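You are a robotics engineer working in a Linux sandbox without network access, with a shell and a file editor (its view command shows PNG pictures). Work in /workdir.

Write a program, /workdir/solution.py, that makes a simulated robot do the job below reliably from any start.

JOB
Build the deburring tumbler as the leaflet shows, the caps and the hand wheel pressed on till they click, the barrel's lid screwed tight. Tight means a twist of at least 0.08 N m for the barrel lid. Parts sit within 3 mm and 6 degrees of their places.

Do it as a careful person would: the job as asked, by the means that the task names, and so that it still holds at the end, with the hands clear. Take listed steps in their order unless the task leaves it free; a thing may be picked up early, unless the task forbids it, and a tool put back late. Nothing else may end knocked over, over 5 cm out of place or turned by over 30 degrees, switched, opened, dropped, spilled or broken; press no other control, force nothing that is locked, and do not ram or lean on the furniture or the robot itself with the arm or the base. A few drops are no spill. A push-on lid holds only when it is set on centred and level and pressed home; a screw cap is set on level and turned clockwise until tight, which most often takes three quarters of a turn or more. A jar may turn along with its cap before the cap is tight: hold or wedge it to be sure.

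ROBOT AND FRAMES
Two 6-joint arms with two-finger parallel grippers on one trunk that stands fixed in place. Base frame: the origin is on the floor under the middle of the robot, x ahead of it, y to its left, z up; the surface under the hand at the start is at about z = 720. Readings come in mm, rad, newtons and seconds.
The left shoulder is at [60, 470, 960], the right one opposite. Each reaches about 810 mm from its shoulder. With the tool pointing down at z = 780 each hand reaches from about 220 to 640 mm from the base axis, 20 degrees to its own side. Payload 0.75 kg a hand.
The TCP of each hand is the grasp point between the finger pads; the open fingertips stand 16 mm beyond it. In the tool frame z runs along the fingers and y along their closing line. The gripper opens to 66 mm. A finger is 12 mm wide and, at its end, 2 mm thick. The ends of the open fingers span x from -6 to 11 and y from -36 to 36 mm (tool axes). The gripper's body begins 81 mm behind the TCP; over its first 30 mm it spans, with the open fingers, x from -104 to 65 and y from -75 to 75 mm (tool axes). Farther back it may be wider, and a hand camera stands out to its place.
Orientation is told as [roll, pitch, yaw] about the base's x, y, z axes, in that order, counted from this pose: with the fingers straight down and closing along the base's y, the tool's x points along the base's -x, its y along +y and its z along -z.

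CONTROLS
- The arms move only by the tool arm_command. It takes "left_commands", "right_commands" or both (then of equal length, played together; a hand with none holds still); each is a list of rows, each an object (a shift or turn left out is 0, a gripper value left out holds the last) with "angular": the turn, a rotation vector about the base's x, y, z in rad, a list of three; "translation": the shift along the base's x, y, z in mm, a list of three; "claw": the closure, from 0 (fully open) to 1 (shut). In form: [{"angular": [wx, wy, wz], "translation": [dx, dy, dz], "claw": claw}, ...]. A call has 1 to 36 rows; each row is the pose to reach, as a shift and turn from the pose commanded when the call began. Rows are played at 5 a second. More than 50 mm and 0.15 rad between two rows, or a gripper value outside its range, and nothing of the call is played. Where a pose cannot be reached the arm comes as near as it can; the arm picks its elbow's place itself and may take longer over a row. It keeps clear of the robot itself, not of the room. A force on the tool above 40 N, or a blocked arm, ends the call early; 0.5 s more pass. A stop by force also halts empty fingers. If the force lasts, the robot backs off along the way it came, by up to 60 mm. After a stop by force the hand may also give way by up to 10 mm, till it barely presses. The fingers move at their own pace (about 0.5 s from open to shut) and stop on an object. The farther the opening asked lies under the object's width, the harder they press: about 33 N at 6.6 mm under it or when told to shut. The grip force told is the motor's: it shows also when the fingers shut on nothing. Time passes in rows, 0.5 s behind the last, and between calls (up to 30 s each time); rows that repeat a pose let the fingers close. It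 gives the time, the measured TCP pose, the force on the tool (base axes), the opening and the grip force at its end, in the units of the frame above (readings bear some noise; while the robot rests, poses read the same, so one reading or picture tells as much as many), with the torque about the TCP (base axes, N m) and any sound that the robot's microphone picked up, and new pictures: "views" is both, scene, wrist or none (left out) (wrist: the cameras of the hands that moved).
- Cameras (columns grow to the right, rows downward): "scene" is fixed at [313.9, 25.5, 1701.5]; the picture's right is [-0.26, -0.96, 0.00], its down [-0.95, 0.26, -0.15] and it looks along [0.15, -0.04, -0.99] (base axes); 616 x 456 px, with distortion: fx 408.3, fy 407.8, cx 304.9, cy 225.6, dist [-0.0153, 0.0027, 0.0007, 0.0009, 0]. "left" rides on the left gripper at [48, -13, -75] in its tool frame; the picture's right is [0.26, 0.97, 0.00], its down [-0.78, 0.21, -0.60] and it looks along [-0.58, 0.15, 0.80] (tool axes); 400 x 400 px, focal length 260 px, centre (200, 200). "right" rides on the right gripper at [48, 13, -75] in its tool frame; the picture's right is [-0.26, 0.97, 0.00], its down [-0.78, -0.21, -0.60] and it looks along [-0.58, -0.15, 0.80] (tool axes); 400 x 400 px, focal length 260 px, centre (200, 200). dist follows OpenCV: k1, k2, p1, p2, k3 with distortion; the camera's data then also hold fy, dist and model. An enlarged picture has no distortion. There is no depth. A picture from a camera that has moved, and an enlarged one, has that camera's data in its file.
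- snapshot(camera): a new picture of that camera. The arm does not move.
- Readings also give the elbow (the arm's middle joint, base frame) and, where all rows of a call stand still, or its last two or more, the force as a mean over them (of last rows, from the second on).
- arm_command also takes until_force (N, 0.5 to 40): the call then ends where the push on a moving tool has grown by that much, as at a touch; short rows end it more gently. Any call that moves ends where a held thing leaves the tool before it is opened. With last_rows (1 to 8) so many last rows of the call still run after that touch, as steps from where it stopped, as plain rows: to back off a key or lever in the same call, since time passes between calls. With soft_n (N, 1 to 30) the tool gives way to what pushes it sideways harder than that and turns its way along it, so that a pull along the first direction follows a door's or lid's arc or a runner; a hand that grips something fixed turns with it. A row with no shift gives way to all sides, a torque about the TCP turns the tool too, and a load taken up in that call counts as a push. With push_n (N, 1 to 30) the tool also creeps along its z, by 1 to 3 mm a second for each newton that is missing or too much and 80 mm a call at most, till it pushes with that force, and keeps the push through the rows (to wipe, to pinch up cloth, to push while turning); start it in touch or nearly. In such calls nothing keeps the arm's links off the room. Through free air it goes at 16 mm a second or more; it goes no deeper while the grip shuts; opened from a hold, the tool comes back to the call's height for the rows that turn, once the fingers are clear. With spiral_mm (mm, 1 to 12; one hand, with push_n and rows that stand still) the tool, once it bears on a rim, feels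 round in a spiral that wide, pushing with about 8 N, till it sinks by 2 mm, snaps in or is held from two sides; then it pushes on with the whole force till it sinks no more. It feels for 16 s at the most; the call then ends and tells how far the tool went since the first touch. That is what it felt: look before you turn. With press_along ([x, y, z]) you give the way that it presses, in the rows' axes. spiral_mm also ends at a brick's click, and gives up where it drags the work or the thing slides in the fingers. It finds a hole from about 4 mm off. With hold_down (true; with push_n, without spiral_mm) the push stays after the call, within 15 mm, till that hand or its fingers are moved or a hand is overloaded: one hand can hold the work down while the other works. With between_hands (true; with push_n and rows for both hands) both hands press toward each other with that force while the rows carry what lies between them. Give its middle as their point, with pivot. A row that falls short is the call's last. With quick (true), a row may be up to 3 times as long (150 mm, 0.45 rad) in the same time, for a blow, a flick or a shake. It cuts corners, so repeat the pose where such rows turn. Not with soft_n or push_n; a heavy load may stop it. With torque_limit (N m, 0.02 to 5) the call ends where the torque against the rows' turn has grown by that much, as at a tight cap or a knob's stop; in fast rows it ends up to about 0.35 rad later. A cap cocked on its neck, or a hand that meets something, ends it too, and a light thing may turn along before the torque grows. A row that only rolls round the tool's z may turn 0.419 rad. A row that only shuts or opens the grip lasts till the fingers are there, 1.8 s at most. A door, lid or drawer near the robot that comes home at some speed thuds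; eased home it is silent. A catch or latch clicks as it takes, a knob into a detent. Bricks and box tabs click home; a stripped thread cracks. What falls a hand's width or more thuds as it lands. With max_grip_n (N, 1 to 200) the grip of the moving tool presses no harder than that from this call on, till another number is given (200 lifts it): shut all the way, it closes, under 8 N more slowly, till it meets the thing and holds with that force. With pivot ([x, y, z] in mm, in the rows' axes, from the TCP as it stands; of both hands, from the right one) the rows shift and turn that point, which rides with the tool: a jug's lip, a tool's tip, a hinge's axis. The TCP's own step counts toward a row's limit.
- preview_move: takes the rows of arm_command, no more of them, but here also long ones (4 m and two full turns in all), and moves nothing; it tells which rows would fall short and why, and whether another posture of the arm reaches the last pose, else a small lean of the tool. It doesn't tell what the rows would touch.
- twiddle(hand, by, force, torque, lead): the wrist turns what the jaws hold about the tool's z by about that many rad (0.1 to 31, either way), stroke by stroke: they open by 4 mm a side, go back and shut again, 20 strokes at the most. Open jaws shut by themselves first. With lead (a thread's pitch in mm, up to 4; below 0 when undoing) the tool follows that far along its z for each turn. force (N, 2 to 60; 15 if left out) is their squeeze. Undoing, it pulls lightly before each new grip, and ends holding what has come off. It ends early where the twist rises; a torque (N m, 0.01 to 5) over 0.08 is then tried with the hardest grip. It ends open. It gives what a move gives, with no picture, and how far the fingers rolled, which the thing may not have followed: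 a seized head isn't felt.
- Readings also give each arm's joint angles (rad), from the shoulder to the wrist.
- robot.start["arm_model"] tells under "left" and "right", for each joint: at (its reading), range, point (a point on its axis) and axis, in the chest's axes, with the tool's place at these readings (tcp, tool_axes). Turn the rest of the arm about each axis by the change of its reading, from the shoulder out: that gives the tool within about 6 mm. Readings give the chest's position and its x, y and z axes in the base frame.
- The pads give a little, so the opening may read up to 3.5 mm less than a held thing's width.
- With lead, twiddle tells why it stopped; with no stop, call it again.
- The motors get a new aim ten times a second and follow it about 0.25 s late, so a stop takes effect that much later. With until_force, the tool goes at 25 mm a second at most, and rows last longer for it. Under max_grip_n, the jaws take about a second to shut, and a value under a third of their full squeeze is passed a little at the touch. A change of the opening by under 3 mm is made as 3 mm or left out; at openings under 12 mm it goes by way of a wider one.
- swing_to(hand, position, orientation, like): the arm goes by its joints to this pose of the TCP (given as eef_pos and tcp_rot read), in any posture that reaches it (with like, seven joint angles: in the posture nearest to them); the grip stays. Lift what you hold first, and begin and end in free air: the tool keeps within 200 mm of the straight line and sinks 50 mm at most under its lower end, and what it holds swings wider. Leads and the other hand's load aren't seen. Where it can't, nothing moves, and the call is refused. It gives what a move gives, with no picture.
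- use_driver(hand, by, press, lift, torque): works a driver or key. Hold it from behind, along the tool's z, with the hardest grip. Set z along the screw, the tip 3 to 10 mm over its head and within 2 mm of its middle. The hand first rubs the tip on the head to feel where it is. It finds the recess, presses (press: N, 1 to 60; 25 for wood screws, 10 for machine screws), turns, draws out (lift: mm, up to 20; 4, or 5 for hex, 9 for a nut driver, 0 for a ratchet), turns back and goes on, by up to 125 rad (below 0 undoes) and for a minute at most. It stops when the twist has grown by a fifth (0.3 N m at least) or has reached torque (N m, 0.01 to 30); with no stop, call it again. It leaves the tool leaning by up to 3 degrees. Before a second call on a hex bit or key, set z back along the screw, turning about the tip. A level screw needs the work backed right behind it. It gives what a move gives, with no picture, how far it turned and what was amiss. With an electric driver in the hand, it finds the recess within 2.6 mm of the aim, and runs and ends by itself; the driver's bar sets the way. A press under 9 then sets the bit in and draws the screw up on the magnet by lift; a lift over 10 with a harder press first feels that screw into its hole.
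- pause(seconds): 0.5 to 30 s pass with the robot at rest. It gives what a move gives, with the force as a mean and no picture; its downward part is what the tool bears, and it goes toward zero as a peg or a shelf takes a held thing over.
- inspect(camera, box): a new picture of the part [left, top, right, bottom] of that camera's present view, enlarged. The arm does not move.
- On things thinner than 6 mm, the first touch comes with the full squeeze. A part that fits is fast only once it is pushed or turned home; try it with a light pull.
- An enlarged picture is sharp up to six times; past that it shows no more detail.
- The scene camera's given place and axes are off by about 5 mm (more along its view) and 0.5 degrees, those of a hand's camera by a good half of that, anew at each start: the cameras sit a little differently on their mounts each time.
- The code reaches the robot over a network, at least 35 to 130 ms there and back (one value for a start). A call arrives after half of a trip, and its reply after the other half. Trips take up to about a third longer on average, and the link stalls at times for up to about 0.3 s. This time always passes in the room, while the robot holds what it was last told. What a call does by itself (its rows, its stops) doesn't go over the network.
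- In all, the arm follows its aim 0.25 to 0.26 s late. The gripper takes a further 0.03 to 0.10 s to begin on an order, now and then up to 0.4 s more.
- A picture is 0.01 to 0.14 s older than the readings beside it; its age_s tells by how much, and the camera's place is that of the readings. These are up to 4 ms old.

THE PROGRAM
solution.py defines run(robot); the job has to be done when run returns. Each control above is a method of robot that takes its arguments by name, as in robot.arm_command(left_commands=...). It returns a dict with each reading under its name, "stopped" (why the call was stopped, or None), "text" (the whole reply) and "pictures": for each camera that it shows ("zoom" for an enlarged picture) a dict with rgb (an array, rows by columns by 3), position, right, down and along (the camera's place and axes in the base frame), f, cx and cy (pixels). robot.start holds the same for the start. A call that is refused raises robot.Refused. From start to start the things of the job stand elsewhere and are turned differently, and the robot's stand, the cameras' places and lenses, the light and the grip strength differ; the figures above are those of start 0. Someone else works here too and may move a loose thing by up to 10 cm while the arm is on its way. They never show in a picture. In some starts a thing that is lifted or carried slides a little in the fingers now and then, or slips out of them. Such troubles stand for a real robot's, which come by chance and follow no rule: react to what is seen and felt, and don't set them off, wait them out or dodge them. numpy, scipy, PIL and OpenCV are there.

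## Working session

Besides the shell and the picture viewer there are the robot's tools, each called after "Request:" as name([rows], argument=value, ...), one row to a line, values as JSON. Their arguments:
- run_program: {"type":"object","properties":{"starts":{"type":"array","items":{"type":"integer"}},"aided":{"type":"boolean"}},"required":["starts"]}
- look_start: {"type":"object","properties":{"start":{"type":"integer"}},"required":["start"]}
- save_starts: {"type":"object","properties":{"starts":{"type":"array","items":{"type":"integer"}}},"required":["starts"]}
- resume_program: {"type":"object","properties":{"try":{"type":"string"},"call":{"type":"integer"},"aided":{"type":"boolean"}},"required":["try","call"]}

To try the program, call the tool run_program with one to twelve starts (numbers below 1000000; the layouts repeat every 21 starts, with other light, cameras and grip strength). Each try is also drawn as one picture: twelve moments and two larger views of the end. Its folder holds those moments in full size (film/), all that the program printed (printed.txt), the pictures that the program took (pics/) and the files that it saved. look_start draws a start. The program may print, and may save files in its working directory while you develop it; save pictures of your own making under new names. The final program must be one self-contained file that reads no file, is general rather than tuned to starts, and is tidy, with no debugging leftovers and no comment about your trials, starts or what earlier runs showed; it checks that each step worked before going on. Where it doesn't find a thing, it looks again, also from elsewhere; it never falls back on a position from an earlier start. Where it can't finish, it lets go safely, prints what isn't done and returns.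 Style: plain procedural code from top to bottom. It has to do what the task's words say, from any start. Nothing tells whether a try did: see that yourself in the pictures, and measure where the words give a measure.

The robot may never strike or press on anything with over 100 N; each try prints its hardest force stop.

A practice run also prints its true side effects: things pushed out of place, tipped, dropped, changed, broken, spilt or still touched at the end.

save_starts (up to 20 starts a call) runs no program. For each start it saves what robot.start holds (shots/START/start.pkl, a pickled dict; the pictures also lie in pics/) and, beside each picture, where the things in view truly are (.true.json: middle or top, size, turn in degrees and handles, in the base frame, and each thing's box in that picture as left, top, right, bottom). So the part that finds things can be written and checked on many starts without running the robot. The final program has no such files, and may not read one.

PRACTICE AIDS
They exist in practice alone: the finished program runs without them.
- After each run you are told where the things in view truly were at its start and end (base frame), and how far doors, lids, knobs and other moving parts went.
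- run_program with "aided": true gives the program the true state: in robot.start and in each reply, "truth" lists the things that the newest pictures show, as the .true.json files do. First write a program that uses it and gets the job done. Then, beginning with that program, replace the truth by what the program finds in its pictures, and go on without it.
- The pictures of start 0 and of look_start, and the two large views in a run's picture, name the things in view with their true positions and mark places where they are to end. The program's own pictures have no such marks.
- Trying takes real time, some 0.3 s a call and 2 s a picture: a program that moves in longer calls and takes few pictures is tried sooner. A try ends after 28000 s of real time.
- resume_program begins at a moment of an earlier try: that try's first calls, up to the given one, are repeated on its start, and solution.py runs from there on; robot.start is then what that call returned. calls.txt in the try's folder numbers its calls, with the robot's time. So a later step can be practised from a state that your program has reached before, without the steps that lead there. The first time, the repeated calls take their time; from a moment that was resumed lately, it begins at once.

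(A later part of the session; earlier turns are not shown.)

```bash
cd /workdir && for d in runs/05[56]*; do awk '/take pan/{f=1} /guide \[-4.2/{a=$0} /guide \[-2, -1, 3/{b=$0} /guide \[0, 0, -1\]/{if(f){print a; print b; print $0; exit}}' $d/dev.txt | sed 's/.*-> //' | tr '\n' ' ' | tr -s ' '; echo ${d#runs/}; done | cut -c1-170; awk '/^\[1(1[89]|[2-6][0-9])\]/' runs/056_start223/dev.txt | grep -v "obs scene" | cut -c1-140
```

```text
[ 0.27 -1.04 3.03] [20.23 1.63 6.8 ] [ 0.18 -1.15 0.71] [-15.54 3.59 -1.5 ] [ 0.56 -1.08 -3. ] [-17.18 2.25 1.5 ] 055_start205
[-1.88 -0.57 3.03] [16.76 3.46 7. ] [-0.41 -0.57 0.66] [-13.43 1.84 -0.8 ] [ 0.01 -0.76 -0.91] [-14.5 0.64 -0.4 ] 055_start206
[-0.93 -0.99 2.35] [14.64 1.58 7.3 ] [ 0.88 -1.22 0.32] [-11.31 1.73 -3.4 ] [ 0.61 -1.29 -0.01] [-11.1 0.67 2.4 ] 055_start212
[-1.69 -0.73 4.84] [19.59 1.63 7.5 ] [-1.16 -0.61 2.18] [-16.97 2.4 -1. ] [-0.37 -0.67 -0.51] [-15.7 0.85 1.4 ] 055_start216
[-2.25 -0.88 4. ] [14.7 2.14 7. ] [-2.07 -0.83 2.74] [-15.42 1.67 -1.7 ] [-1.41 -1.16 0.62] [-14.57 0.83 2.1 ] 055_start217
[-1.41 -1.02 4.65] [13.23 2.32 5.5 ] [-1.8 -1.04 3.05] [-14.35 2.63 -1.7 ] [-0.65 -0.99 0.97] [-5.94 0.01 -0.4 ] 055_start218
[ 0.4 -0.92 1.02] [23.64 2.19 6.9 ] [ 0.55 -0.97 -1.72] [-16.73 3.19 -2.4 ] [ 1.47 -1.23 -2.77] [-15.48 0.92 2. ] 055_start219
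[-0.32 -0.86 2.41] [22.69 2.32 6.9 ] [-0.58 -0.96 0.56] [-17.62 1.95 -1.1 ] [ 0.38 -0.84 -2.02] [-18.67 0.6 0.2 ] 055_start220
[-0.89 -0.84 3.56] [16.83 2.53 6.8 ] [-0.83 -0.95 1.75] [-14.99 1.85 -2.8 ] [ 0.46 -0.89 -0.54] [-8.34 0.86 2.4 ] 056_start221
[-2.38 -0.99 4.4 ] [12.61 2.71 6.1 ] [-1.15 -0.99 1.93] [-14.19 2.61 -3.6 ] [-1.17 -1.18 0.38] [-16.75 1.07 -2.2 ] 056_start222
[-2.48 -0.83 1.32] [15.32 2.62 3.2 ] [-2.28 -0.81 0.84] [-20.11 2.92 -3.4 ] [-2.3 -0.98 -2.29] [-15.42 0.84 -3.1 ] 056_start223
[-0.45 -0.97 2.48] [16.89 1.88 7. ] [-0.29 -0.93 0.7 ] [-11.61 2.47 -2.1 ] [ 0.38 -0.77 -1.84] [-12.31 1.19 1.1 ] 056_start224
[-2.26 -1.11 4.18] [11.11 1.23 5.1 ] [-1.91 -1.15 3.76] [-10.58 2.65 -0.3 ] [-0.94 -1.22 3. ] [-11.65 1.89 2.6 ] 056_start225
[ 0.96 -0.47 1.88] [23.9 1.57 7.1 ] [ 1.05 -0.67 -0.13] [-15.7 2.82 -0.3 ] [ 0.87 -0.56 -2.76] [-16.48 1.61 2.3 ] 056_start226
[-1.67 -0.72 3.43] [18.88 1.87 6.3 ] [-1.6 -0.78 1.33] [-17.11 1.45 -2.2 ] [ 0.61 -0.72 -2.48] [-15.41 0.32 -0. ] 056_start227
[-1.45 -0.95 3.15] [14.6 2.7 5.4] [-1.56 -1.06 1.24] [-14.38 1.83 -1.2 ] [-0.07 -0.78 -0.79] [-11.04 0.39 -2.1 ] 056_start228
[-0.23 -1.1 2.32] [13.59 2.64 6.1 ] [-0.25 -1.31 0.13] [-17.24 2.75 -1. ] [-0.31 -1.1 -2.12] [-17.46 1.4 1.2 ] 056_start229
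[-0.84 -0.14 2.62] [23.84 1.66 5.7 ] [-0.83 -0.62 0.06] [-19.08 3.48 -1.3 ] [-0.86 -0.55 -0.29] [-17.53 1.07 1.1 ] 056_start231
[-1.04 -0.93 3.91] [21.4 2.52 7.3 ] [-1.12 -1.1 2.12] [-17.48 1.61 -0.9 ] [ 0.88 -0.85 -2.33] [-18.04 0.76 0.7 ] 056_start232
[-3.3 -0.98 4.75] [10.96 1.75 6.7 ] [-1.93 -1.4 1.98] [-14.49 1.65 -3.4 ] [-2.32 -1.42 0.8 ] [-12.37 1.08 -1.7 ] 056_start233
[120]   obs right 259 block 2 0.94 [ 0.22  0.28 -0.34 -0.05 -0.04 -0.21] sd [0.62 0.58 0.68 0.26 0.26 0.91]
[123]   obs right 259 block 2 0.95 [-0.01 -0.06 -0.3  -0.18  0.16 -0.01] sd [0.52 0.52 0.56 0.6  0.6  0.43]
[123] hold block 2 True [-1.26 -0.03  0.47  0.02  0.42 -0.  ]
[125]   obs right 259 block 2 0.99 [-0.03 -0.05 -0.06 -0.08  0.1  -0.05] sd [0.3  0.2  0.43 0.44 0.49 0.41]
[125] hold block 2 True [-1.2  -0.04  0.5   0.01  0.56  0.03]
[127]   obs right 259 base 0.84 [ 0.33 -0.03  0.62  0.09 -0.08 -0.05] sd [0.99 0.96 0.77 0.27 0.27 0.31]
[127]   obs right 259 block 2 0.99 [-0.   -0.01 -0.03 -0.02  0.03 -0.04] sd [0.3  0.2  0.43 0.42 0.44 0.39]
[127] hold block 2 True [-1.19 -0.03  0.49  0.01  0.59  0.07]
[128] hover [ 3.48  2.7  16.4 ]
[129] guide [ 3.   3.  12.7] (0, 0, 0) -> [ 3.06  2.6  12.39] [ 6.86 -0.28  1.9 ]
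[131] poise [ 3.15  2.61 11.72]
[132] guide [ 3.  -2.5 10.7] (0, 0, 0) -> [ 3.56 -0.25 10.75] [-0.65  0.91  4.  ]
[133] guide [-1.8 -2.5 10. ] (0, 0, 0) -> [-1.66 -2.56 11.21] [8.48 0.8  2.8 ]
[134] guide [-1.7 -1.2  7.5] [0, 0, -3] -> [-1.46 -2.11  9.94] [-6.43 -0.7   2.6 ]
[135] guide [-1.  -0.5  3. ] [0, 0, -3] -> [-2.2  -1.42  8.33] [-3.6  -0.67  5.8 ]
[135] FIT FAILED block 2
[139]   obs right 259 block 2 0.97 [-0.27 -0.2   0.1  -0.44  0.56 -0.1 ] sd [2.13 2.06 0.93 3.55 3.51 0.83]
[139] hold block 2 True [-0.88 -0.    0.33 -0.07  1.3   0.08]
[141]   obs right 259 base 0.84 [-0.13 -0.01  0.32  0.04 -0.01  0.01] sd [0.92 0.93 0.83 0.27 0.27 0.31]
[141]   obs right 259 block 2 0.99 [-0.04 -0.01  0.    0.    0.07  0.04] sd [0.33 0.21 0.46 0.46 0.47 0.42]
[141] hold block 2 True [-0.86  0.02  0.31 -0.13  1.34  0.05]
[142] hover [ 3.7   3.36 16.02]
[143] guide [ 3.   3.  12.7] (0, 0, 0) -> [ 4.53  3.28 12.31] [-1.27 -0.15  2.8 ]
[144] poise [ 3.18  2.61 11.55]
[145] guide [ 3.  -2.5 10.7] (0, 0, 0) -> [ 3.67 -2.59 10.82] [7.85 0.15 1.4 ]
[146] guide [-1.8 -2.5 10. ] (0, 0, 0) -> [-1.88 -2.59 11.12] [8.69 0.87 4.5 ]
[147] guide [-1.7 -1.2  7.5] [0, 0, -3] -> [-1.72 -2.26  9.52] [-7.42 -0.71  3.  ]
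[148] guide [-1.  -0.5  3. ] [0, 0, -3] -> [-1.84 -2.03  8.26] [-4.66 -0.61  4.7 ]
[148] FIT FAILED block 2
[152]   obs right 259 block 2 0.98 [-0.    0.03 -0.03  0.    0.07 -0.  ] sd [2.12 2.06 0.93 3.56 3.5  0.84]
[152] hold block 2 True [-0.88  0.04  0.34 -0.18  1.39  0.05]
[154]   obs right 259 base 0.84 [ 0.34 -0.08  0.34  0.06 -0.07 -0.02] sd [0.9  0.92 0.82 0.27 0.27 0.31]
[154]   obs right 259 block 2 0.99 [-0.02 -0.    0.01  0.02  0.01  0.03] sd [0.33 0.21 0.46 0.45 0.46 0.42]
[154] hold block 2 True [-0.87  0.05  0.32 -0.21  1.37  0.02]
[155] hover [ 2.97  3.21 14.86]
[156] guide [ 3.   3.  12.7] (0, 0, 0) -> [ 3.31  3.55 11.77] [-1.48 -0.09  3.2 ]
[156] poise [ 3.31  3.55 11.77]
[157] guide [ 3.  -2.5 10.7] (0, 0, 0) -> [4.33 0.22 9.6 ] [-0.09  1.63  3.5 ]
[158] guide [-1.8 -2.5 10. ] (0, 0, 0) -> [-0.85 -0.46 10.69] [10.11  0.03  2.9 ]
[159] guide [-1.7 -1.2  7.5] [0, 0, -3] -> [-0.75 -0.25  9.33] [-3.82  0.24  3.3 ]
[160] guide [-1.  -0.5  3. ] [0, 0, -3] -> [-0.62  0.22  7.52] [-3.53 -0.46  5.2 ]
[160] FIT FAILED block 2
[162] TROUBLE the block 2 does not go into its place
[167]   obs right 259 block 2 0.95 [-0.19 -0.08  0.18 -0.06  0.16 -0.02] sd [2.14 2.1  0.81 3.53 3.59 0.46]
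[167] hold block 2 True [-0.76  0.12  0.08 -0.27  1.53  0.06]
[169]   obs right 259 block 2 0.95 [ 0.04  0.04 -0.02  0.03 -0.03  0.01] sd [0.33 0.27 0.41 0.44 0.47 0.44]
[169] hold block 2 True [-0.81  0.12  0.11 -0.28  1.49  0.05]
```

```bash
cd /workdir && cat > tools/fails.py <<'EOF'
import re,glob,sys,numpy as np
np.set_printoptions(precision=1,suppress=True,linewidth=190)
num=lambda s:np.array([float(x) for x in re.findall(r'-?\d+\.?\d*(?:e-?\d+)?',s)])
what=sys.argv[1];ok=[];n=0
for f in sorted(sum([glob.glob(f'/workdir/runs/{p}*/dev.txt') for p in sys.argv[2:]],[])):
    if '054_start20' in f and f[-9] in '56' or '056_start225' in f: continue
    seq=None;name=''
    for l in open(f):
        if '==== take' in l: name=l.split()[3]
        if '] hover' in l: seq=[];sg=np.sign(num(l.split('hover')[1]));sg[2]=1
        if seq is None or name!=what: continue
        if what=='cap': sg[0]=1
        if '] guide' in l:
            v=num(l.split('->')[1])[:3]*sg
            if what!='cap' or len(seq)<9: seq.append(v)
        if '] poise' in l: seq[-1]=num(l.split('poise')[1])*sg
        if 'FIT FAILED' in l: print(f.split('/')[-2],l.split()[0],*seq);seq=None
        if '] done' in l: ok.append(seq);seq=None
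k=min(map(len,ok));A=np.array([s[:k] for s in ok]);print(len(ok),'ok');print('mean',*A.mean(0));print('sd  ',*A.std(0))
EOF
python3 tools/fails.py block 047 05; python3 tools/fails.py cap 051 054 055 056
```

```text
047_start46 [163] [ 2.7  3.1 11.1] [ 4.4 -0.  10.3] [-2.  -2.9 11.8] [-2.7 -2.7 10.6] [-3.6 -2.2  9.3]
047_start46 [244] [ 2.6  2.9 11.1] [ 2.5 -1.8 11.4] [-2.5 -3.2 11.6] [-3.4 -3.5 10.3] [-3.9 -3.3  8.9]
047_start49 [327] [ 2.5  2.4 12. ] [ 3.8 -1.6 12.4] [-0.1 -3.1 11.4] [-1.5 -2.7  9.4] [ 0.3 -2.3  7.8]
047_start49 [342] [ 2.9  2.3 11.2] [ 4.  -2.8 11.9] [-0.9 -2.8 11.2] [-1.6 -2.9  9.5] [-0.  -2.5  7.6]
047_start49 [357] [ 3.   2.4 10.9] [ 3.  -1.2 10.9] [-0.9 -1.9 11.1] [-1.3 -1.4  9.7] [-0.5 -1.4  7.8]
051_start202 [128] [ 3.2  3.2 10.9] [ 1.5 -2.4 12. ] [-1.8 -2.3 12.3] [-2.4 -1.8 10.9] [-2.8 -1.6  9.3]
054_start210 [207] [ 4.   2.9 11.6] [ 2.4 -1.3 11.5] [-0.8 -0.6 11.3] [-1.  -0.1  9.9] [-1.2  0.7  8.2]
054_start211 [176] [ 3.1  2.5 10.5] [ 1.4 -3.5 12.9] [-2.6 -4.5 12.5] [-3.2 -4.5 11.4] [-3.9 -4.8  9.7]
054_start212 [131] [ 2.6  3.2 11.3] [ 0.7  0.  12.3] [-0.9  0.5 11.9] [-1.3  1.1 10.3] [-1.7  1.8  8.7]
054_start215 [134] [ 3.4  2.9 11.6] [ 1.5 -1.5 11.8] [-1.7 -1.4 12. ] [-2.7 -1.6  9.9] [-3.2 -1.9  8.1]
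055_start219 [186] [ 3.3  3.5 11.3] [ 2.4 -2.8 12.1] [-1.6 -3.  12.3] [-2.1 -2.9 10.9] [-2.6 -2.7  9.6]
056_start222 [126] [ 4.   3.2 10.8] [ 1.7 -2.5 13.2] [-1.4 -2.6 11.2] [-1.5 -2.1  9.8] [-3.1 -1.7  8.6]
056_start223 [135] [ 3.1  2.6 11.7] [ 3.6 -0.2 10.8] [-1.7 -2.6 11.2] [-1.5 -2.1  9.9] [-2.2 -1.4  8.3]
056_start223 [148] [ 3.2  2.6 11.6] [ 3.7 -2.6 10.8] [-1.9 -2.6 11.1] [-1.7 -2.3  9.5] [-1.8 -2.   8.3]
056_start223 [160] [ 3.3  3.5 11.8] [4.3 0.2 9.6] [-0.8 -0.5 10.7] [-0.8 -0.2  9.3] [-0.6  0.2  7.5]
056_start232 [183] [ 2.8  2.6 12. ] [ 0.2 -0.9 12.4] [-1.2 -0.8 12.2] [-1.  -0.8 10.8] [-1.1 -1.2  8.9]
156 ok
mean [ 2.9  3.  11.3] [ 2.9 -0.2 10.7] [-0.2 -0.3 10.3] [-0.6  0.1  5. ] [-0.9 -0.1  0.7] [-0.4 -0.1 -0.3]
sd   [0.6 0.4 0.5] [0.7 0.6 0.6] [0.4 0.4 1. ] [1.  0.4 1.5] [1.2 0.5 0.7] [0.7 0.5 0.5]
051_start200 [376] [-0.4  3.3 10. ] [ 0.4 -0.8  9.3] [-1.1 -0.2  9. ] [-2.3 -1.6  9.1]
051_start200 [395] [0.8 2.9 8.7] [ 1.1 -0.5  8.9] [-1.9 -0.2  9.6] [-2.3 -1.8  9.3]
051_start202 [444] [0.7 3.3 9.8] [-1.  -1.3 11.8] [ 0.  -1.3 10.2] [-1.6 -1.7  9.3]
051_start202 [459] [-0.5  2.9 10. ] [ 0.1 -1.9  8.9] [-2.4 -0.9 10.7] [-1.6 -2.5  9.4]
051_start202 [475] [0.2 2.9 9.5] [ 0.2 -1.2  8.7] [-2.6 -2.  11.7] [-1.4 -1.5  9.2]
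055_start206 [391] [1.  2.8 8.9] [-0.9 -1.  11.8] [-0.5 -0.3  7.8] [-2.2  0.3  9.9]
055_start206 [452] [-0.8  1.7 11.4] [ 0.4 -0.9  9.6] [-0.1 -0.6  6.5] [-3.5 -2.2  9.5]
132 ok
mean [0.1 3.  9.3] [ 0.  -1.2  9.4] [ 0.1 -1.   6.6] [ 0.1 -0.8  4.8] [ 0.1 -0.7  2.7] [ 0.  -0.2  3.4] [-0.8 -0.1  1.5] [-0.9 -0.1  1. ]
sd   [0.5 0.4 0.6] [0.5 0.5 1. ] [0.8 0.4 0.8] [0.8 0.3 0.7] [0.8 0.3 0.8] [0.5 0.3 0.5] [0.6 0.4 0.5] [0.6 0.4 0.7]
```

```bash
cd /workdir && ls && wc -l src/*.py && cat src/j_fitting.py
```

```text
bak
calib.pkl
dev
exp
pics
runs
shots
solution.py
src
start0
tools
truth0.pkl
v
    86 src/a_math.py
   143 src/b_shapes.py
   223 src/c_vision.py
    88 src/d_arms.py
   229 src/e_world.py
   177 src/f_motion.py
   106 src/g_room.py
   233 src/h_planning.py
   239 src/i_handling.py
   335 src/j_fitting.py
   401 src/k_finding.py
   231 src/l_job.py
  2491 total

# ---------------------------------------------------------------- fitting parts
# A part is lowered leaning and a little beside its place, so that one edge dips in.  It is then slid along till
# that edge meets its wall, where the rest follows.  Shifts, leans (degrees) and forces are in the base's axes.

def posed(name, goal, shift, lean=(0, 0)):
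    """The tool's pose that holds a part so far from its goal, with its top leaning toward x and y."""
    rotation = turn(np.array([-lean[1], lean[0], 0]) * DEG)
    return tool_for(name, place("base") @ pose(goal[:3, 3] + shift, rotation @ goal[:3, :3]))


def offset(name, goal):
    return (inverse(place("base")) @ place(name))[:3, 3] - goal[:3, 3]


def hover(name, goal, shift, lean, way=Z):
    """Brings a held part to just before its place, and looks at both."""
    hand = carrier(name)
    travel(hand, posed(name, goal, shift + way * 22, lean))
    check_hold(name, hand_view(hand))
    move(hand, posed(name, goal, shift + way * 3, lean))
    view = hand_view(hand)
    stir("base", spread([0.2, 0.2, 0], [0, 0, 0.1]))
    if not seen(view, "base", 0.3):
        check_table()
    check_hold(name, view)
    trim(hand, posed(name, goal, shift, lean), 1.2)
    say("hover", offset(name, goal))


def guide(name, goal, shift, lean=(0, 0), force=(0, 0, 0)):
    """Leads a held part on while pushing it.  Gives how far it then is from its goal."""
    press(carrier(name), [posed(name, goal, shift, lean)], place("base")[:3, :3] @ force, place(name)[:3, 3])
    say("guide", shift, force, "->", offset(name, goal), place("base")[:3, :3].T @ S.readings[carrier(name) + "_contact_force"])
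    return offset(name, goal)


def poise(name, goal, shift, lean=(0, 0), above=0.0):
    """Brings a held part to an exact pose, by way of one a little higher."""
    guide(name, goal, np.array(shift) + Z * above, lean)
    trim(carrier(name), posed(name, goal, shift, lean), 0.8)
    say("poise", offset(name, goal))


def sink_pan(name, goal):
    lean = np.array([-2, -2.5])
    hover(name, goal, np.array([6, 3.5, 15]), lean)
    guide(name, goal, [6, 3.5, 9], lean)
    guide(name, goal, [6, 3.5, 8], lean, [0, 0, -3])
    guide(name, goal, [4.2, -1.5, 7.5], lean, [0, -2.5, -3.5])
    guide(name, goal, [-4.2, -1.5, 7], lean, [-1, -2.5, -3.5])
    if guide(name, goal, [-2, -1, 3], lean / 2, [0, -1, -3.5])[2] > 7:
        return False
    return guide(name, goal, [0, 0, -1], force=[0, 0, -5])[2] < 3.5


def sink_block(name, goal):
    way = np.sign(goal[:3, 3]) * [-1, 1, 1]
    lean = way[:2] * [12, 8]
    hover(name, goal, way * [-3, -3, 16], lean)
    poise(name, goal, way * [-3, -3, 11.2], lean, 1.5)
    guide(name, goal, way * [-3, 2.5, 10.7], lean)
    guide(name, goal, way * [1.8, 2.5, 10], lean)
    guide(name, goal, way * [1.7, 1.2, 7.5], lean / 2, [0, 0, -3])
    if guide(name, goal, way * [1, 0.5, 3], force=[0, 0, -3])[2] > 7.5:
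        return False
    return guide(name, goal, [0, 0, -1], force=[0, 0, -5])[2] < 3.5


def lay_roller(name, goal):
    lean = np.array([-7, 0])
    hover(name, goal, np.array([4.0, 0, 25]), lean)
    guide(name, goal, [4, 0, 12], lean)
    guide(name, goal, [-2.5, 0, 11], lean)
    guide(name, goal, [-2, 0, 1])
    return guide(name, goal, [0, 0, -1], force=[0, 0, -3])[2] < 2.5


def click_cap(name, goal):
    side = np.sign(goal[1, 3])
    lean = np.array([0, 14 * side])
    hover(name, goal, np.array([0, 3.0 * side, 16]), lean)
    poise(name, goal, [0, 3 * side, 9.3], lean, 2)
    poise(name, goal, [0, -1.8 * side, 9.3], lean, 0.5)
    poise(name, goal, [0, -1.5 * side, 6.5], lean / 2)
    if guide(name, goal, [0, -1.8 * side, 4.8], lean * -0.15)[2] > 8.3 or guide(name, goal, [0, -side, 3])[2] > 7:
        return False
    poise(name, goal, [0, 0, 3.5])
    for force in range(3, 34, 3):
        guide(name, goal, [0, 0, -1 - force / 10], force=[0, 0, -force])
        if clicked() or norm(S.readings["right_contact_force"]) > 35:
            break
    return clicked()


def look(hand, *names):
    view = hand_view(hand)
    return all([seen(view, name, 0.4) for name in names])


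def brace_roller():
    """The left hand grips the drive roller, far from the wheel."""
    spot, things, options = apply(place("base"), [-30, -21, 47.3]), obstacles("left", ["drive"]), []
    for spin in (90, -90):
        for tilt in range(30, 61, 5):
            rotation = place("base")[:3, :3] @ aimed(90 * DEG, tilt * DEG, spin * DEG)
            tool = pose(spot - rotation @ PAD, rotation)
            fingers, body = hand_gaps(tool, 28, things)
            if fingers > 0.5 and body > 8:
                options.append((strain("left", tool) + tilt / 30, spin, tool))
    effort, _, tool = min(options, key=lambda option: option[:2], default=(np.inf, 0, None))
    if effort == np.inf:
        raise Trouble("the left hand cannot get at the drive roller")
    local = inverse(place("base")) @ tool
    travel("left", backed(tool, 45), claw=1 - 28 / 66)
    look("left", "base", "drive")
    move("left", backed(place("base") @ local, 14))
    look("left", "base", "drive")
    trim("left", backed(place("base") @ local, 14))
    move("left", place("base") @ local, 5)
    trim("left", place("base") @ local)
    shut("left", 18)
    relax("left")


def push_together(forces, points, rests):
    """Each hand pushes with its force, and makes up for how far it has drifted across the roller."""
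    aims, axes = {}, place("base")[:3, :3]
    for hand, force, point, rest, across in zip(HANDS, forces, points, rests, ([0, 0.5, 0], [0, 0.5, 0.5])):
        arm = S.arms[hand]
        drift = axes @ (axes.T @ difference(place(hand), rest)[:3] * across)
        arm.wish = joints_for(hand, shifted(forward(arm, arm.wish + arm.offsets) @ S.things[hand].local, -drift), arm.wish)
        arm.bias = bias_for(arm, axes @ force, point)
        aims[hand] = at_rest(arm, arm.wish) + arm.bias
    count = int(max(abs(aims[hand] - S.arms[hand].aim).max() for hand in HANDS) / 0.008) + 2
    return command({hand: np.linspace(S.arms[hand].aim, aims[hand], count + 1)[1:] for hand in HANDS})


def push_wheel(name, goal):
    lean = np.array([-10, 0])
    hover(name, goal, np.array([17, 0, 1.5]), lean, X)
    guide(name, goal, [11.5, 0, 1.5], lean)
    guide(name, goal, [9, 0, -0.5], lean)
    guide(name, goal, [6, 0, -0.5])
    if guide(name, goal, [1.5, 0, 0], force=[-1.5, 0, 0])[0] > 6:
        return False
    relax("right")
    brace_roller()
    points, rests = (apply(place("left"), PAD), place(name)[:3, 3]), [place(hand) for hand in HANDS]
    wishes = [S.arms[hand].wish for hand in HANDS]
    for force in range(2, 32, 2):
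        side = min(force, 10.5)
        down = min(3 + force / 2 + 0.7 * (force - side), 23)
        reply = push_together(([side, 0, -down], [-force, 0, -1]), points, rests)
        say(force, down, offset(name, goal), S.readings["right_contact_force"], S.readings["left_contact_force"])
        if clicked() or reply["stopped"] or norm(offset(name, goal)) > 7 \
                or max(norm(reply[hand + "_contact_force"]) for hand in HANDS) > 35:
            break
    for hand, wish in zip(HANDS, wishes):
        S.arms[hand].wish = wish
    push_together(np.zeros((2, 3)), points, [place(hand) for hand in HANDS])
    relax("left")
    set_claw("left", 28)
    move("left", backed(place("left"), 45))
    park("left")
    if clicked() and look("right", "base") and find_held(name, hand_view("right")):
        poise(name, goal, X)
    return clicked()


def swivelled(goal, point, angle):
    """The barrel's pose with its neck raised by an angle about a point on it."""
    return pose(apply(goal, point), turn(Y * angle)) @ pose(-apply(goal, point)) @ goal


def lay_barrel(name, goal):
    """The barrel comes down bottom first, then swivels in the fingers till it lies flat."""
    heel, pads, goal = [-23, 0, 0], apply(inverse(S.things[name].local), PAD), shifted(goal, -X)
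    hover(name, swivelled(goal, heel, SLANT), np.array([0, 0, 7]), (0, 0))
    guide(name, swivelled(goal, heel, SLANT), [0, 0, 0])
    rotation = place("right")[:3, :3]
    way = [pose(apply(place("base") @ swivelled(goal, heel, angle), pads) - rotation @ PAD, rotation)
           for angle in np.linspace(SLANT, 0, 4)[1:]]
    for part in (way[:2], way[2:]):
        press("right", part, -2 * Z, apply(place("right"), PAD))
        say("swivel", apply(inverse(place("base")) @ place("right"), PAD) - apply(goal, pads), S.readings["right_contact_force"])
    press("right", [shifted(way[-1], -Z)], -5 * Z, apply(place("right"), PAD))
    miss = apply(inverse(place("base")) @ place("right"), PAD) - apply(goal, pads)
    say("swivel", miss, S.readings["right_contact_force"])
    settle(name, "right", inverse(place("right")) @ place("base") @ shifted(goal, X * miss[0]), spread([0.5, 0.5, 1.5], 1))
    return miss[2] < 3


# ---------------------------------------------------------------- the lid
# The left hand holds the lid still, and the right hand turns the barrel into it, stroke by stroke.  Meanwhile the
# barrel is kept just clear of the rollers, since a push down on it wedges them apart and tips the blocks.

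CLEAR = np.array([-0.8, 0, 1.7])


def roll_pose(roll):
    """The right hand at the barrel, rolled about the barrel's axis."""
    return backed(place("base") @ pose([10, 0, AXIS + 0.7], turn(X * roll * DEG)) @ grips(0, 180, (18,), 56)[0].tool, 1.0)


def roll_hand(start, end):
    follow("right", straight("right", S.arms["right"].wish, [roll_pose(roll) for roll in np.linspace(start, end, 5)]), 12)


def face_barrel():
    """The right hand goes over the barrel on the rollers.  Gives how far the barrel's ends are from their places."""
    travel("right", backed(roll_pose(0), 45), claw=0.0)
    view = hand_view("right")
    observe(view, "base")
    if not seen(view, "barrel", 0.4, [stirred("barrel", spread(size, size)) for size in (0.7, 2.5)]):
        raise Trouble("the barrel is not seen on the rollers")
    ends = [[0, 0, 0], [0, 0, LID_HOME]]
    say("barrel", offset("barrel", BARREL), (apply(inverse(place("base")) @ place("barrel"), ends) - apply(BARREL, ends))[1], true("barrel"))
    return apply(inverse(place("base")) @ place("barrel"), ends) - apply(BARREL, ends)


def hold_barrel():
    """Keeps the barrel between the flanges, just clear of the rollers."""
    trim(carrier("barrel"), posed("barrel", BARREL, CLEAR), 1.0, 3)
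    say("held", offset("barrel", BARREL), true("barrel"))


def grip_barrel():
    move("right", roll_pose(0), 8)
    trim("right", roll_pose(0), 0.7)
    shut("right", 56)
    adopt("barrel", "right")
    shake("barrel", spread([0.3, 1, 0.5], [1, 0.3, 1]))
    look("right", "base", "barrel")
    say("grip", offset("barrel", BARREL))
    guide("barrel", BARREL, CLEAR)
    hold_barrel()
    relax("right")


def set_lid(name, goal):
    """Hooks the lid's near edge over the neck, and pushes the lid on."""
    way = goal[:3, 0]
    look("left", "barrel", name)
    mouth = pose(apply(inverse(place("base")) @ place("barrel"), [0, 0, 98]), goal[:3, :3])
    say("mouth", mouth[:3, 3])
    leaning = pose(mouth[:3, 3], turn(np.cross(way, X) * 10 * DEG) @ goal[:3, :3])
    poise(name, leaning, 3.5 * way - 5 * X)
    guide(name, leaning, 3.5 * way + 3 * X, force=X)
    guide(name, leaning, -1.5 * way + 3 * X, force=2 * X - 3 * way)
    guide(name, mouth, -0.5 * way + 7 * X, force=3 * X)
    if guide(name, mouth, 7 * X, force=3 * X)[0] > 3.5:
        return True
    guide(name, mouth, -8 * X)
    return False


def lid_height():
    """How far the lid's rim is from the barrel's bottom, as the left camera sees it."""
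    loosen("barrel", spread([0.1, 0.1, 0.5], [0.1, 0.1, 0]))
    shake("lid", spread(0.1, [0.2, 1, 0.2]))
    view = snapshot("left")
    observe(view, "base")
    if not seen(view, "barrel"):
        raise Trouble("the barrel is not in line with the lid")
    return -S.things["barrel"].local[2, 3]


def twist():
    """The torque between the hands, about the barrel's axis."""
    return place("base")[:3, 0] @ np.subtract(S.readings["right_wrist_torque"], S.readings["left_wrist_torque"]) / 2


def tighten():
    """Turns the barrel till the lid is drawn home and the twist rises.  Tells whether it came to that."""
    settle("barrel", "lid", pose([0, 0, -90], turn(Z * 45 * DEG)), spread([0.3, 0.3, 2.5], [0.5, 0.5, 0]))
    rolls, heights, twists = np.linspace(22, -22, 4), [], []
    relax("left")
    for stroke in range(36):
        set_claw("right", 64)
        heights.append(lid_height())
        home = heights[-1] < LID_HOME + 2.5 or heights[0] - heights[-1] > 3.5
        say("height", heights[-1], offset("barrel", BARREL))
        if stroke > 7 and heights[-8] - heights[-1] < 0.5:
            return False
        hold_barrel()
        roll_hand(rolls[-1] if stroke else 0, rolls[0])
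        shut("right", 56, 14)
        twists.append([])
        for start, end in zip(rolls, rolls[1:]):
            roll_hand(start, end)
            twists[-1].append(twist())
            say("twist", twists[-1][-1])
            free = np.median([earlier[len(twists[-1]) - 1] for earlier in twists[:-1]] + [0.18])
            if home and twists[-1][-1] > free + 0.17:
                return True
    return False


def finish_lid():
    """Tightens the lid, and lets go with both hands."""
    S.carried.pop("left", None)
    tight = tighten()
    set_claw("right", 66)
    height = lid_height()
    say("final height", height, tight)
    hold_barrel()
    move("right", backed(place("right"), 45))
    set_claw("left", 48)
    settle("barrel", "base", BARREL, spread([0.7, 0.7, 2], [1, 1, 0]))
    settle("lid", "barrel", pose([0, 0, height], turn(-Z * 45 * DEG)), spread([0.2, 0.2, 0.3], [0.3, 0.3, 0]))
    move("left", backed(place("left"), 45))
    park("left")
    return tight


def screw_lid(name, goal):
    way = goal[:3, 0]
    hover(name, goal, -20 * X + 2 * way, (0, 0), way)
    face_barrel()
    grip_barrel()
    if not any(set_lid(name, goal) for _ in range(3)):
        let_go("barrel", "base", 66)
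        park("right")
        return False
    return finish_lid()


def screw_lid_on(name, goal):
    """Goes on with a lid that is on the neck already."""
    put(name, "base", place("base") @ shifted(goal, offset(name, goal)), spread(1, 1))
    grasp(name, "left", FITTING_GRIPS["lid"][0])
    face_barrel()
    move("right", roll_pose(0), 8)
    return finish_lid()
```

```bash
cd /workdir && cat src/l_job.py
```

```text
# ---------------------------------------------------------------- the job

def step(part, goal, fit, opening, way=Z, hand="right", coming=None):
    """A step of the leaflet: the part's place on the base, how it is fitted, and the pose in which it comes."""
    return SimpleNamespace(part=part, goal=goal, fit=fit, opening=opening, way=way, hand=hand, coming=coming)


LID = pose(BARREL[:3, 3] - LID_HOME * X, turn(X * 45 * DEG) @ BARREL[:3, :3])
STEPS = [
    step("pan", pose([0, 0, 10]), sink_pan, 66),
    *[step("block", pose([x, y, 10]), sink_block, 30) for x, y in SOCKETS[::-1]],
    step("drive", shifted(LYING, [0, -21, 47.4]), lay_roller, 26),
    step("idle", shifted(LYING, [0, 21, 47.4]), lay_roller, 26),
    *[step("cap", pose([x, y, 47]), click_cap, 36) for x, y in SOCKETS],
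    step("wheel", pose([91, -21, 47.3], turn(X * np.pi) @ LYING[:3, :3]), push_wheel, 54, X),
    step("barrel", BARREL, lay_barrel, 66, coming=swivelled(BARREL, [0, 0, 66], SLANT)),
    step("lid", LID, screw_lid, 48, -X, "left", shifted(LID, [-10, 0, 4]))]


def steps_left():
    return [todo for todo in STEPS if not any(todo is done for done in S.fitted.values())]


def misfit(name, goal):
    """How far a part is from its place, as a share of what is allowed."""
    now = inverse(place("base")) @ place(name)
    angle = angle_between(now[:3, 2], goal[:3, 2])
    if name == "idle":
        angle = min(angle, np.pi - angle)
    elif kind(name) not in ROUND + ROLLERS:
        angle = max(angle, abs(wrap(heading(now[:3, 0]) - heading(goal[:3, 0]), np.pi)))
    centre = S.things[name].shape.middle
    return max(norm(apply(now, centre) - apply(goal, centre)) / 3, angle / (6 * DEG))


def in_place(view, name):
    """Whether a picture shows a fitted part at its place; None if it cannot tell.

    A part that is fast on another may lean with that, and is still fitted.
    """
    allowed = 4 if kind(name) in ("cap", "wheel") or "lid" in S.fitted else 1.45
    share = observe(view, name, 0.4, [stirred(name, spread(size, 1.5 * size)) for size in (1, 3)])
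    say("in place", name, share, round(misfit(name, S.fitted[name].goal), 2), inbase(name))
    return None if share is None or 0.25 < share < 0.4 else share >= 0.4 and misfit(name, S.fitted[name].goal) < allowed


def fix_in_place(name):
    """A part that is seated is where its seat holds it."""
    if kind(name) not in ("barrel", "lid"):
        settle(name, "base", S.fitted[name].goal, spread([0.4, 0.4, 0.5], 0.5))


def fit_held(todo, name, goal):
    """Fits a held part, in up to three tries."""
    for _ in range(3):
        if todo.fit(name, goal):
            return
        say("FIT FAILED", name)
        if todo.hand not in S.carried:
            raise Trouble(f"the {name} is not fast")
        relax(todo.hand)
        if clicked():
            return
        move(todo.hand, shifted(place(todo.hand), place("base")[:3, :3] @ todo.way * 15))
        shake(name, spread([0.7, 0.1, 0.7], [0.2, 5, 0.2]))
    raise Trouble(f"the {name} does not go into its place")


def do_step(todo):
    names = [name for name in loose_parts() if kind(name) == todo.part]
    if not names:
        raise Trouble(f"no {todo.part} is to be seen")
    if todo.part == "lid" and misfit("lid", todo.goal) < 3:
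        if not screw_lid_on("lid", todo.goal):
            raise Trouble("the lid is not tight")
        S.fitted["lid"] = todo
        return
    fallen = [name for name in names if S.mishaps[name] > 1]
    plan = fetch(todo.hand, fallen or names, place("base") @ (todo.goal if todo.coming is None else todo.coming))
    name, plan.step, S.sounds = plan.name, todo, ""
    fit_held(todo, name, inverse(place("base")) @ plan.goal if todo.coming is None else todo.goal)
    S.fitted[name] = todo
    if carrier(name):
        let_go(name, "base", todo.opening)
        view = hand_view(todo.hand)
        observe(view, "base")
        if not in_place(view, name) and not clicked():
            raise Trouble(f"the {name} is not seen at its place")
        fix_in_place(name)
    say("done", name, true(name))


def free_hand(hand):
    """Puts back what a hand carries, lets go of anything else, and parks the hand."""
    arm, plan = S.arms[hand], S.carried.get(hand)
    relax(hand)
    if plan and plan.step and clicked():
        S.fitted[plan.name] = plan.step
    elif plan:
        try:
            put_back(plan)
        except (Trouble, S.robot.Refused) as trouble:
            print(f"The {plan.name} was not put back:", trouble)
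            say("TROUBLE in put_back", trouble)
            S.mishaps[plan.name] = 2
    S.carried.pop(hand, None)
    if arm.width < 60:
        set_claw(hand, arm.width + 10)
    for name in load_of(hand):
        adopt(name, "base")
    if min(hand_gaps(place(hand), arm.width, obstacles(hand))) < 10:
        move(hand, backed(place(hand), 35))
    park(hand)


def check_base():
    if "base" in S.things:
        stir("base", spread([0.7, 0.7, 0], [0, 0, 0.4]))
    if not ("base" in S.things and seen(base_view(), "base", 0.35)):
        seek_base()
    if not S.calibrated:
        find_surroundings()


def held_down(todo):
    """Whether a part that was fitted later keeps this one in its place."""
    above = {"pan": ROLLERS, "block": ROLLERS, "drive": ("cap",), "idle": ("cap",)}.get(todo.part, ())
    return any(other.part in above and other.goal[1, 3] * todo.goal[1, 3] >= 0 for other in S.fitted.values())


def still_fitted(name, view):
    """Whether a fitted part is at its place; if the scene camera denies that, the right hand's camera decides."""
    fix_in_place(name)
    if held_down(S.fitted[name]) or in_place(view, name) is not False:
        return True
    for azimuth in (0.5, -0.5):
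        fix_in_place(name)
        if view_from("right", middle(name), azimuth, 0, 190):
            closer = hand_view("right")
            observe(closer, "base")
            if in_place(closer, name):
                return True
    return False


def still_there(name):
    """Whether the scene camera shows a loose part where it was thought to be."""
    if name not in S.things or not S.things[name].shape or S.mishaps[name] > 1:
        return False
    view = scene_view(apply(place(name), np.vstack(S.things[name].shape.bodies)))
    if S.things[name].parent != "table":
        return seen(view, name, 0.4, [stirred(name, spread(size, 1.5 * size)) for size in (0.5, 3)])
    return seen(view, name, 0.5, pushes(name, (1.5, 2))) and agreement(view, kind(name), place(name), in_the_way(view, name)) > 0.3


def survey():
    """Finds the base and the loose parts afresh, and checks what has been fitted."""
    check_base()
    view = base_view()
    for name in list(S.fitted)[::-1]:
        if still_fitted(name, view):
            fix_in_place(name)
        else:
            del S.fitted[name]
    park("right")
    last = {name: forget(name) for name in PARTS if name not in S.fitted and not still_there(name)}
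    lost = [name for name in last if S.mishaps[name] < 2]
    lost = lost and find_parts(lost, scene_view(apply(place("base"), WORK_AREA)))
    for hand in HANDS:
        if hand not in S.calibrated:
            calibrate(hand)
            park(hand)
            find_surroundings()
    for name in search_table(lost):
        track_down(name, last[name])
    search_table([name for name in last if S.mishaps[name] > 1 and not track_down(name, last[name])])
    if "drive" in loose_parts():
        orient_drive()
    for name in loose_parts():
        for todo in steps_left()[:1]:
            if kind(name) == todo.part and todo.part not in ("cap", "wheel", "lid") and misfit(name, todo.goal) < 0.8:
                adopt(name, "base")
                S.fitted[name] = todo
    say("survey", [(name, inbase(name)) for name in loose_parts()])


def lean_of_blocks():
    """How far the caps stand beside their places, at the most."""
    view, caps = base_view(), [name for name in S.fitted if kind(name) == "cap"]
    observe(view, "base")
    for name in caps:
        fix_in_place(name)
        in_place(view, name)
    say("lean", [offset(name, S.fitted[name].goal).round(1) for name in caps])
    return max(norm(offset(name, S.fitted[name].goal)[:2]) for name in caps)


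def sits_true():
    """Whether the barrel lies between the flanges on upright blocks.  If not, it is lifted and set down again."""
    upright = lean_of_blocks() < 2
    good = np.all(abs(face_barrel() - 0.7 * Z) < [2.5, 2.2, 2]) and upright
    if not good:
        grip_barrel()
        let_go("barrel", "base", 66)
    park("right")
    return good


def run(robot):
    set_up(robot)
    setbacks, finished = [], False
    while not finished and len(setbacks) < 30 and setbacks.count(len(steps_left())) < 6:
        try:
            for hand in HANDS:
                free_hand(hand)
            survey()
            finished = not steps_left() and sits_true()
            for todo in steps_left():
                do_step(todo)
        except (Trouble, robot.Refused) as trouble:
            print("Trouble:", trouble)
            say("TROUBLE", trouble)
        setbacks.append(len(steps_left()))
    for hand in () if finished else HANDS:
        try:
            free_hand(hand)
        except (Trouble, robot.Refused) as trouble:
            print("Trouble:", trouble)
    undone = ", ".join(todo.part for todo in steps_left()) or "setting the barrel true on the rollers"
    print("The tumbler is built." if finished else f"Not done: {undone}")
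```

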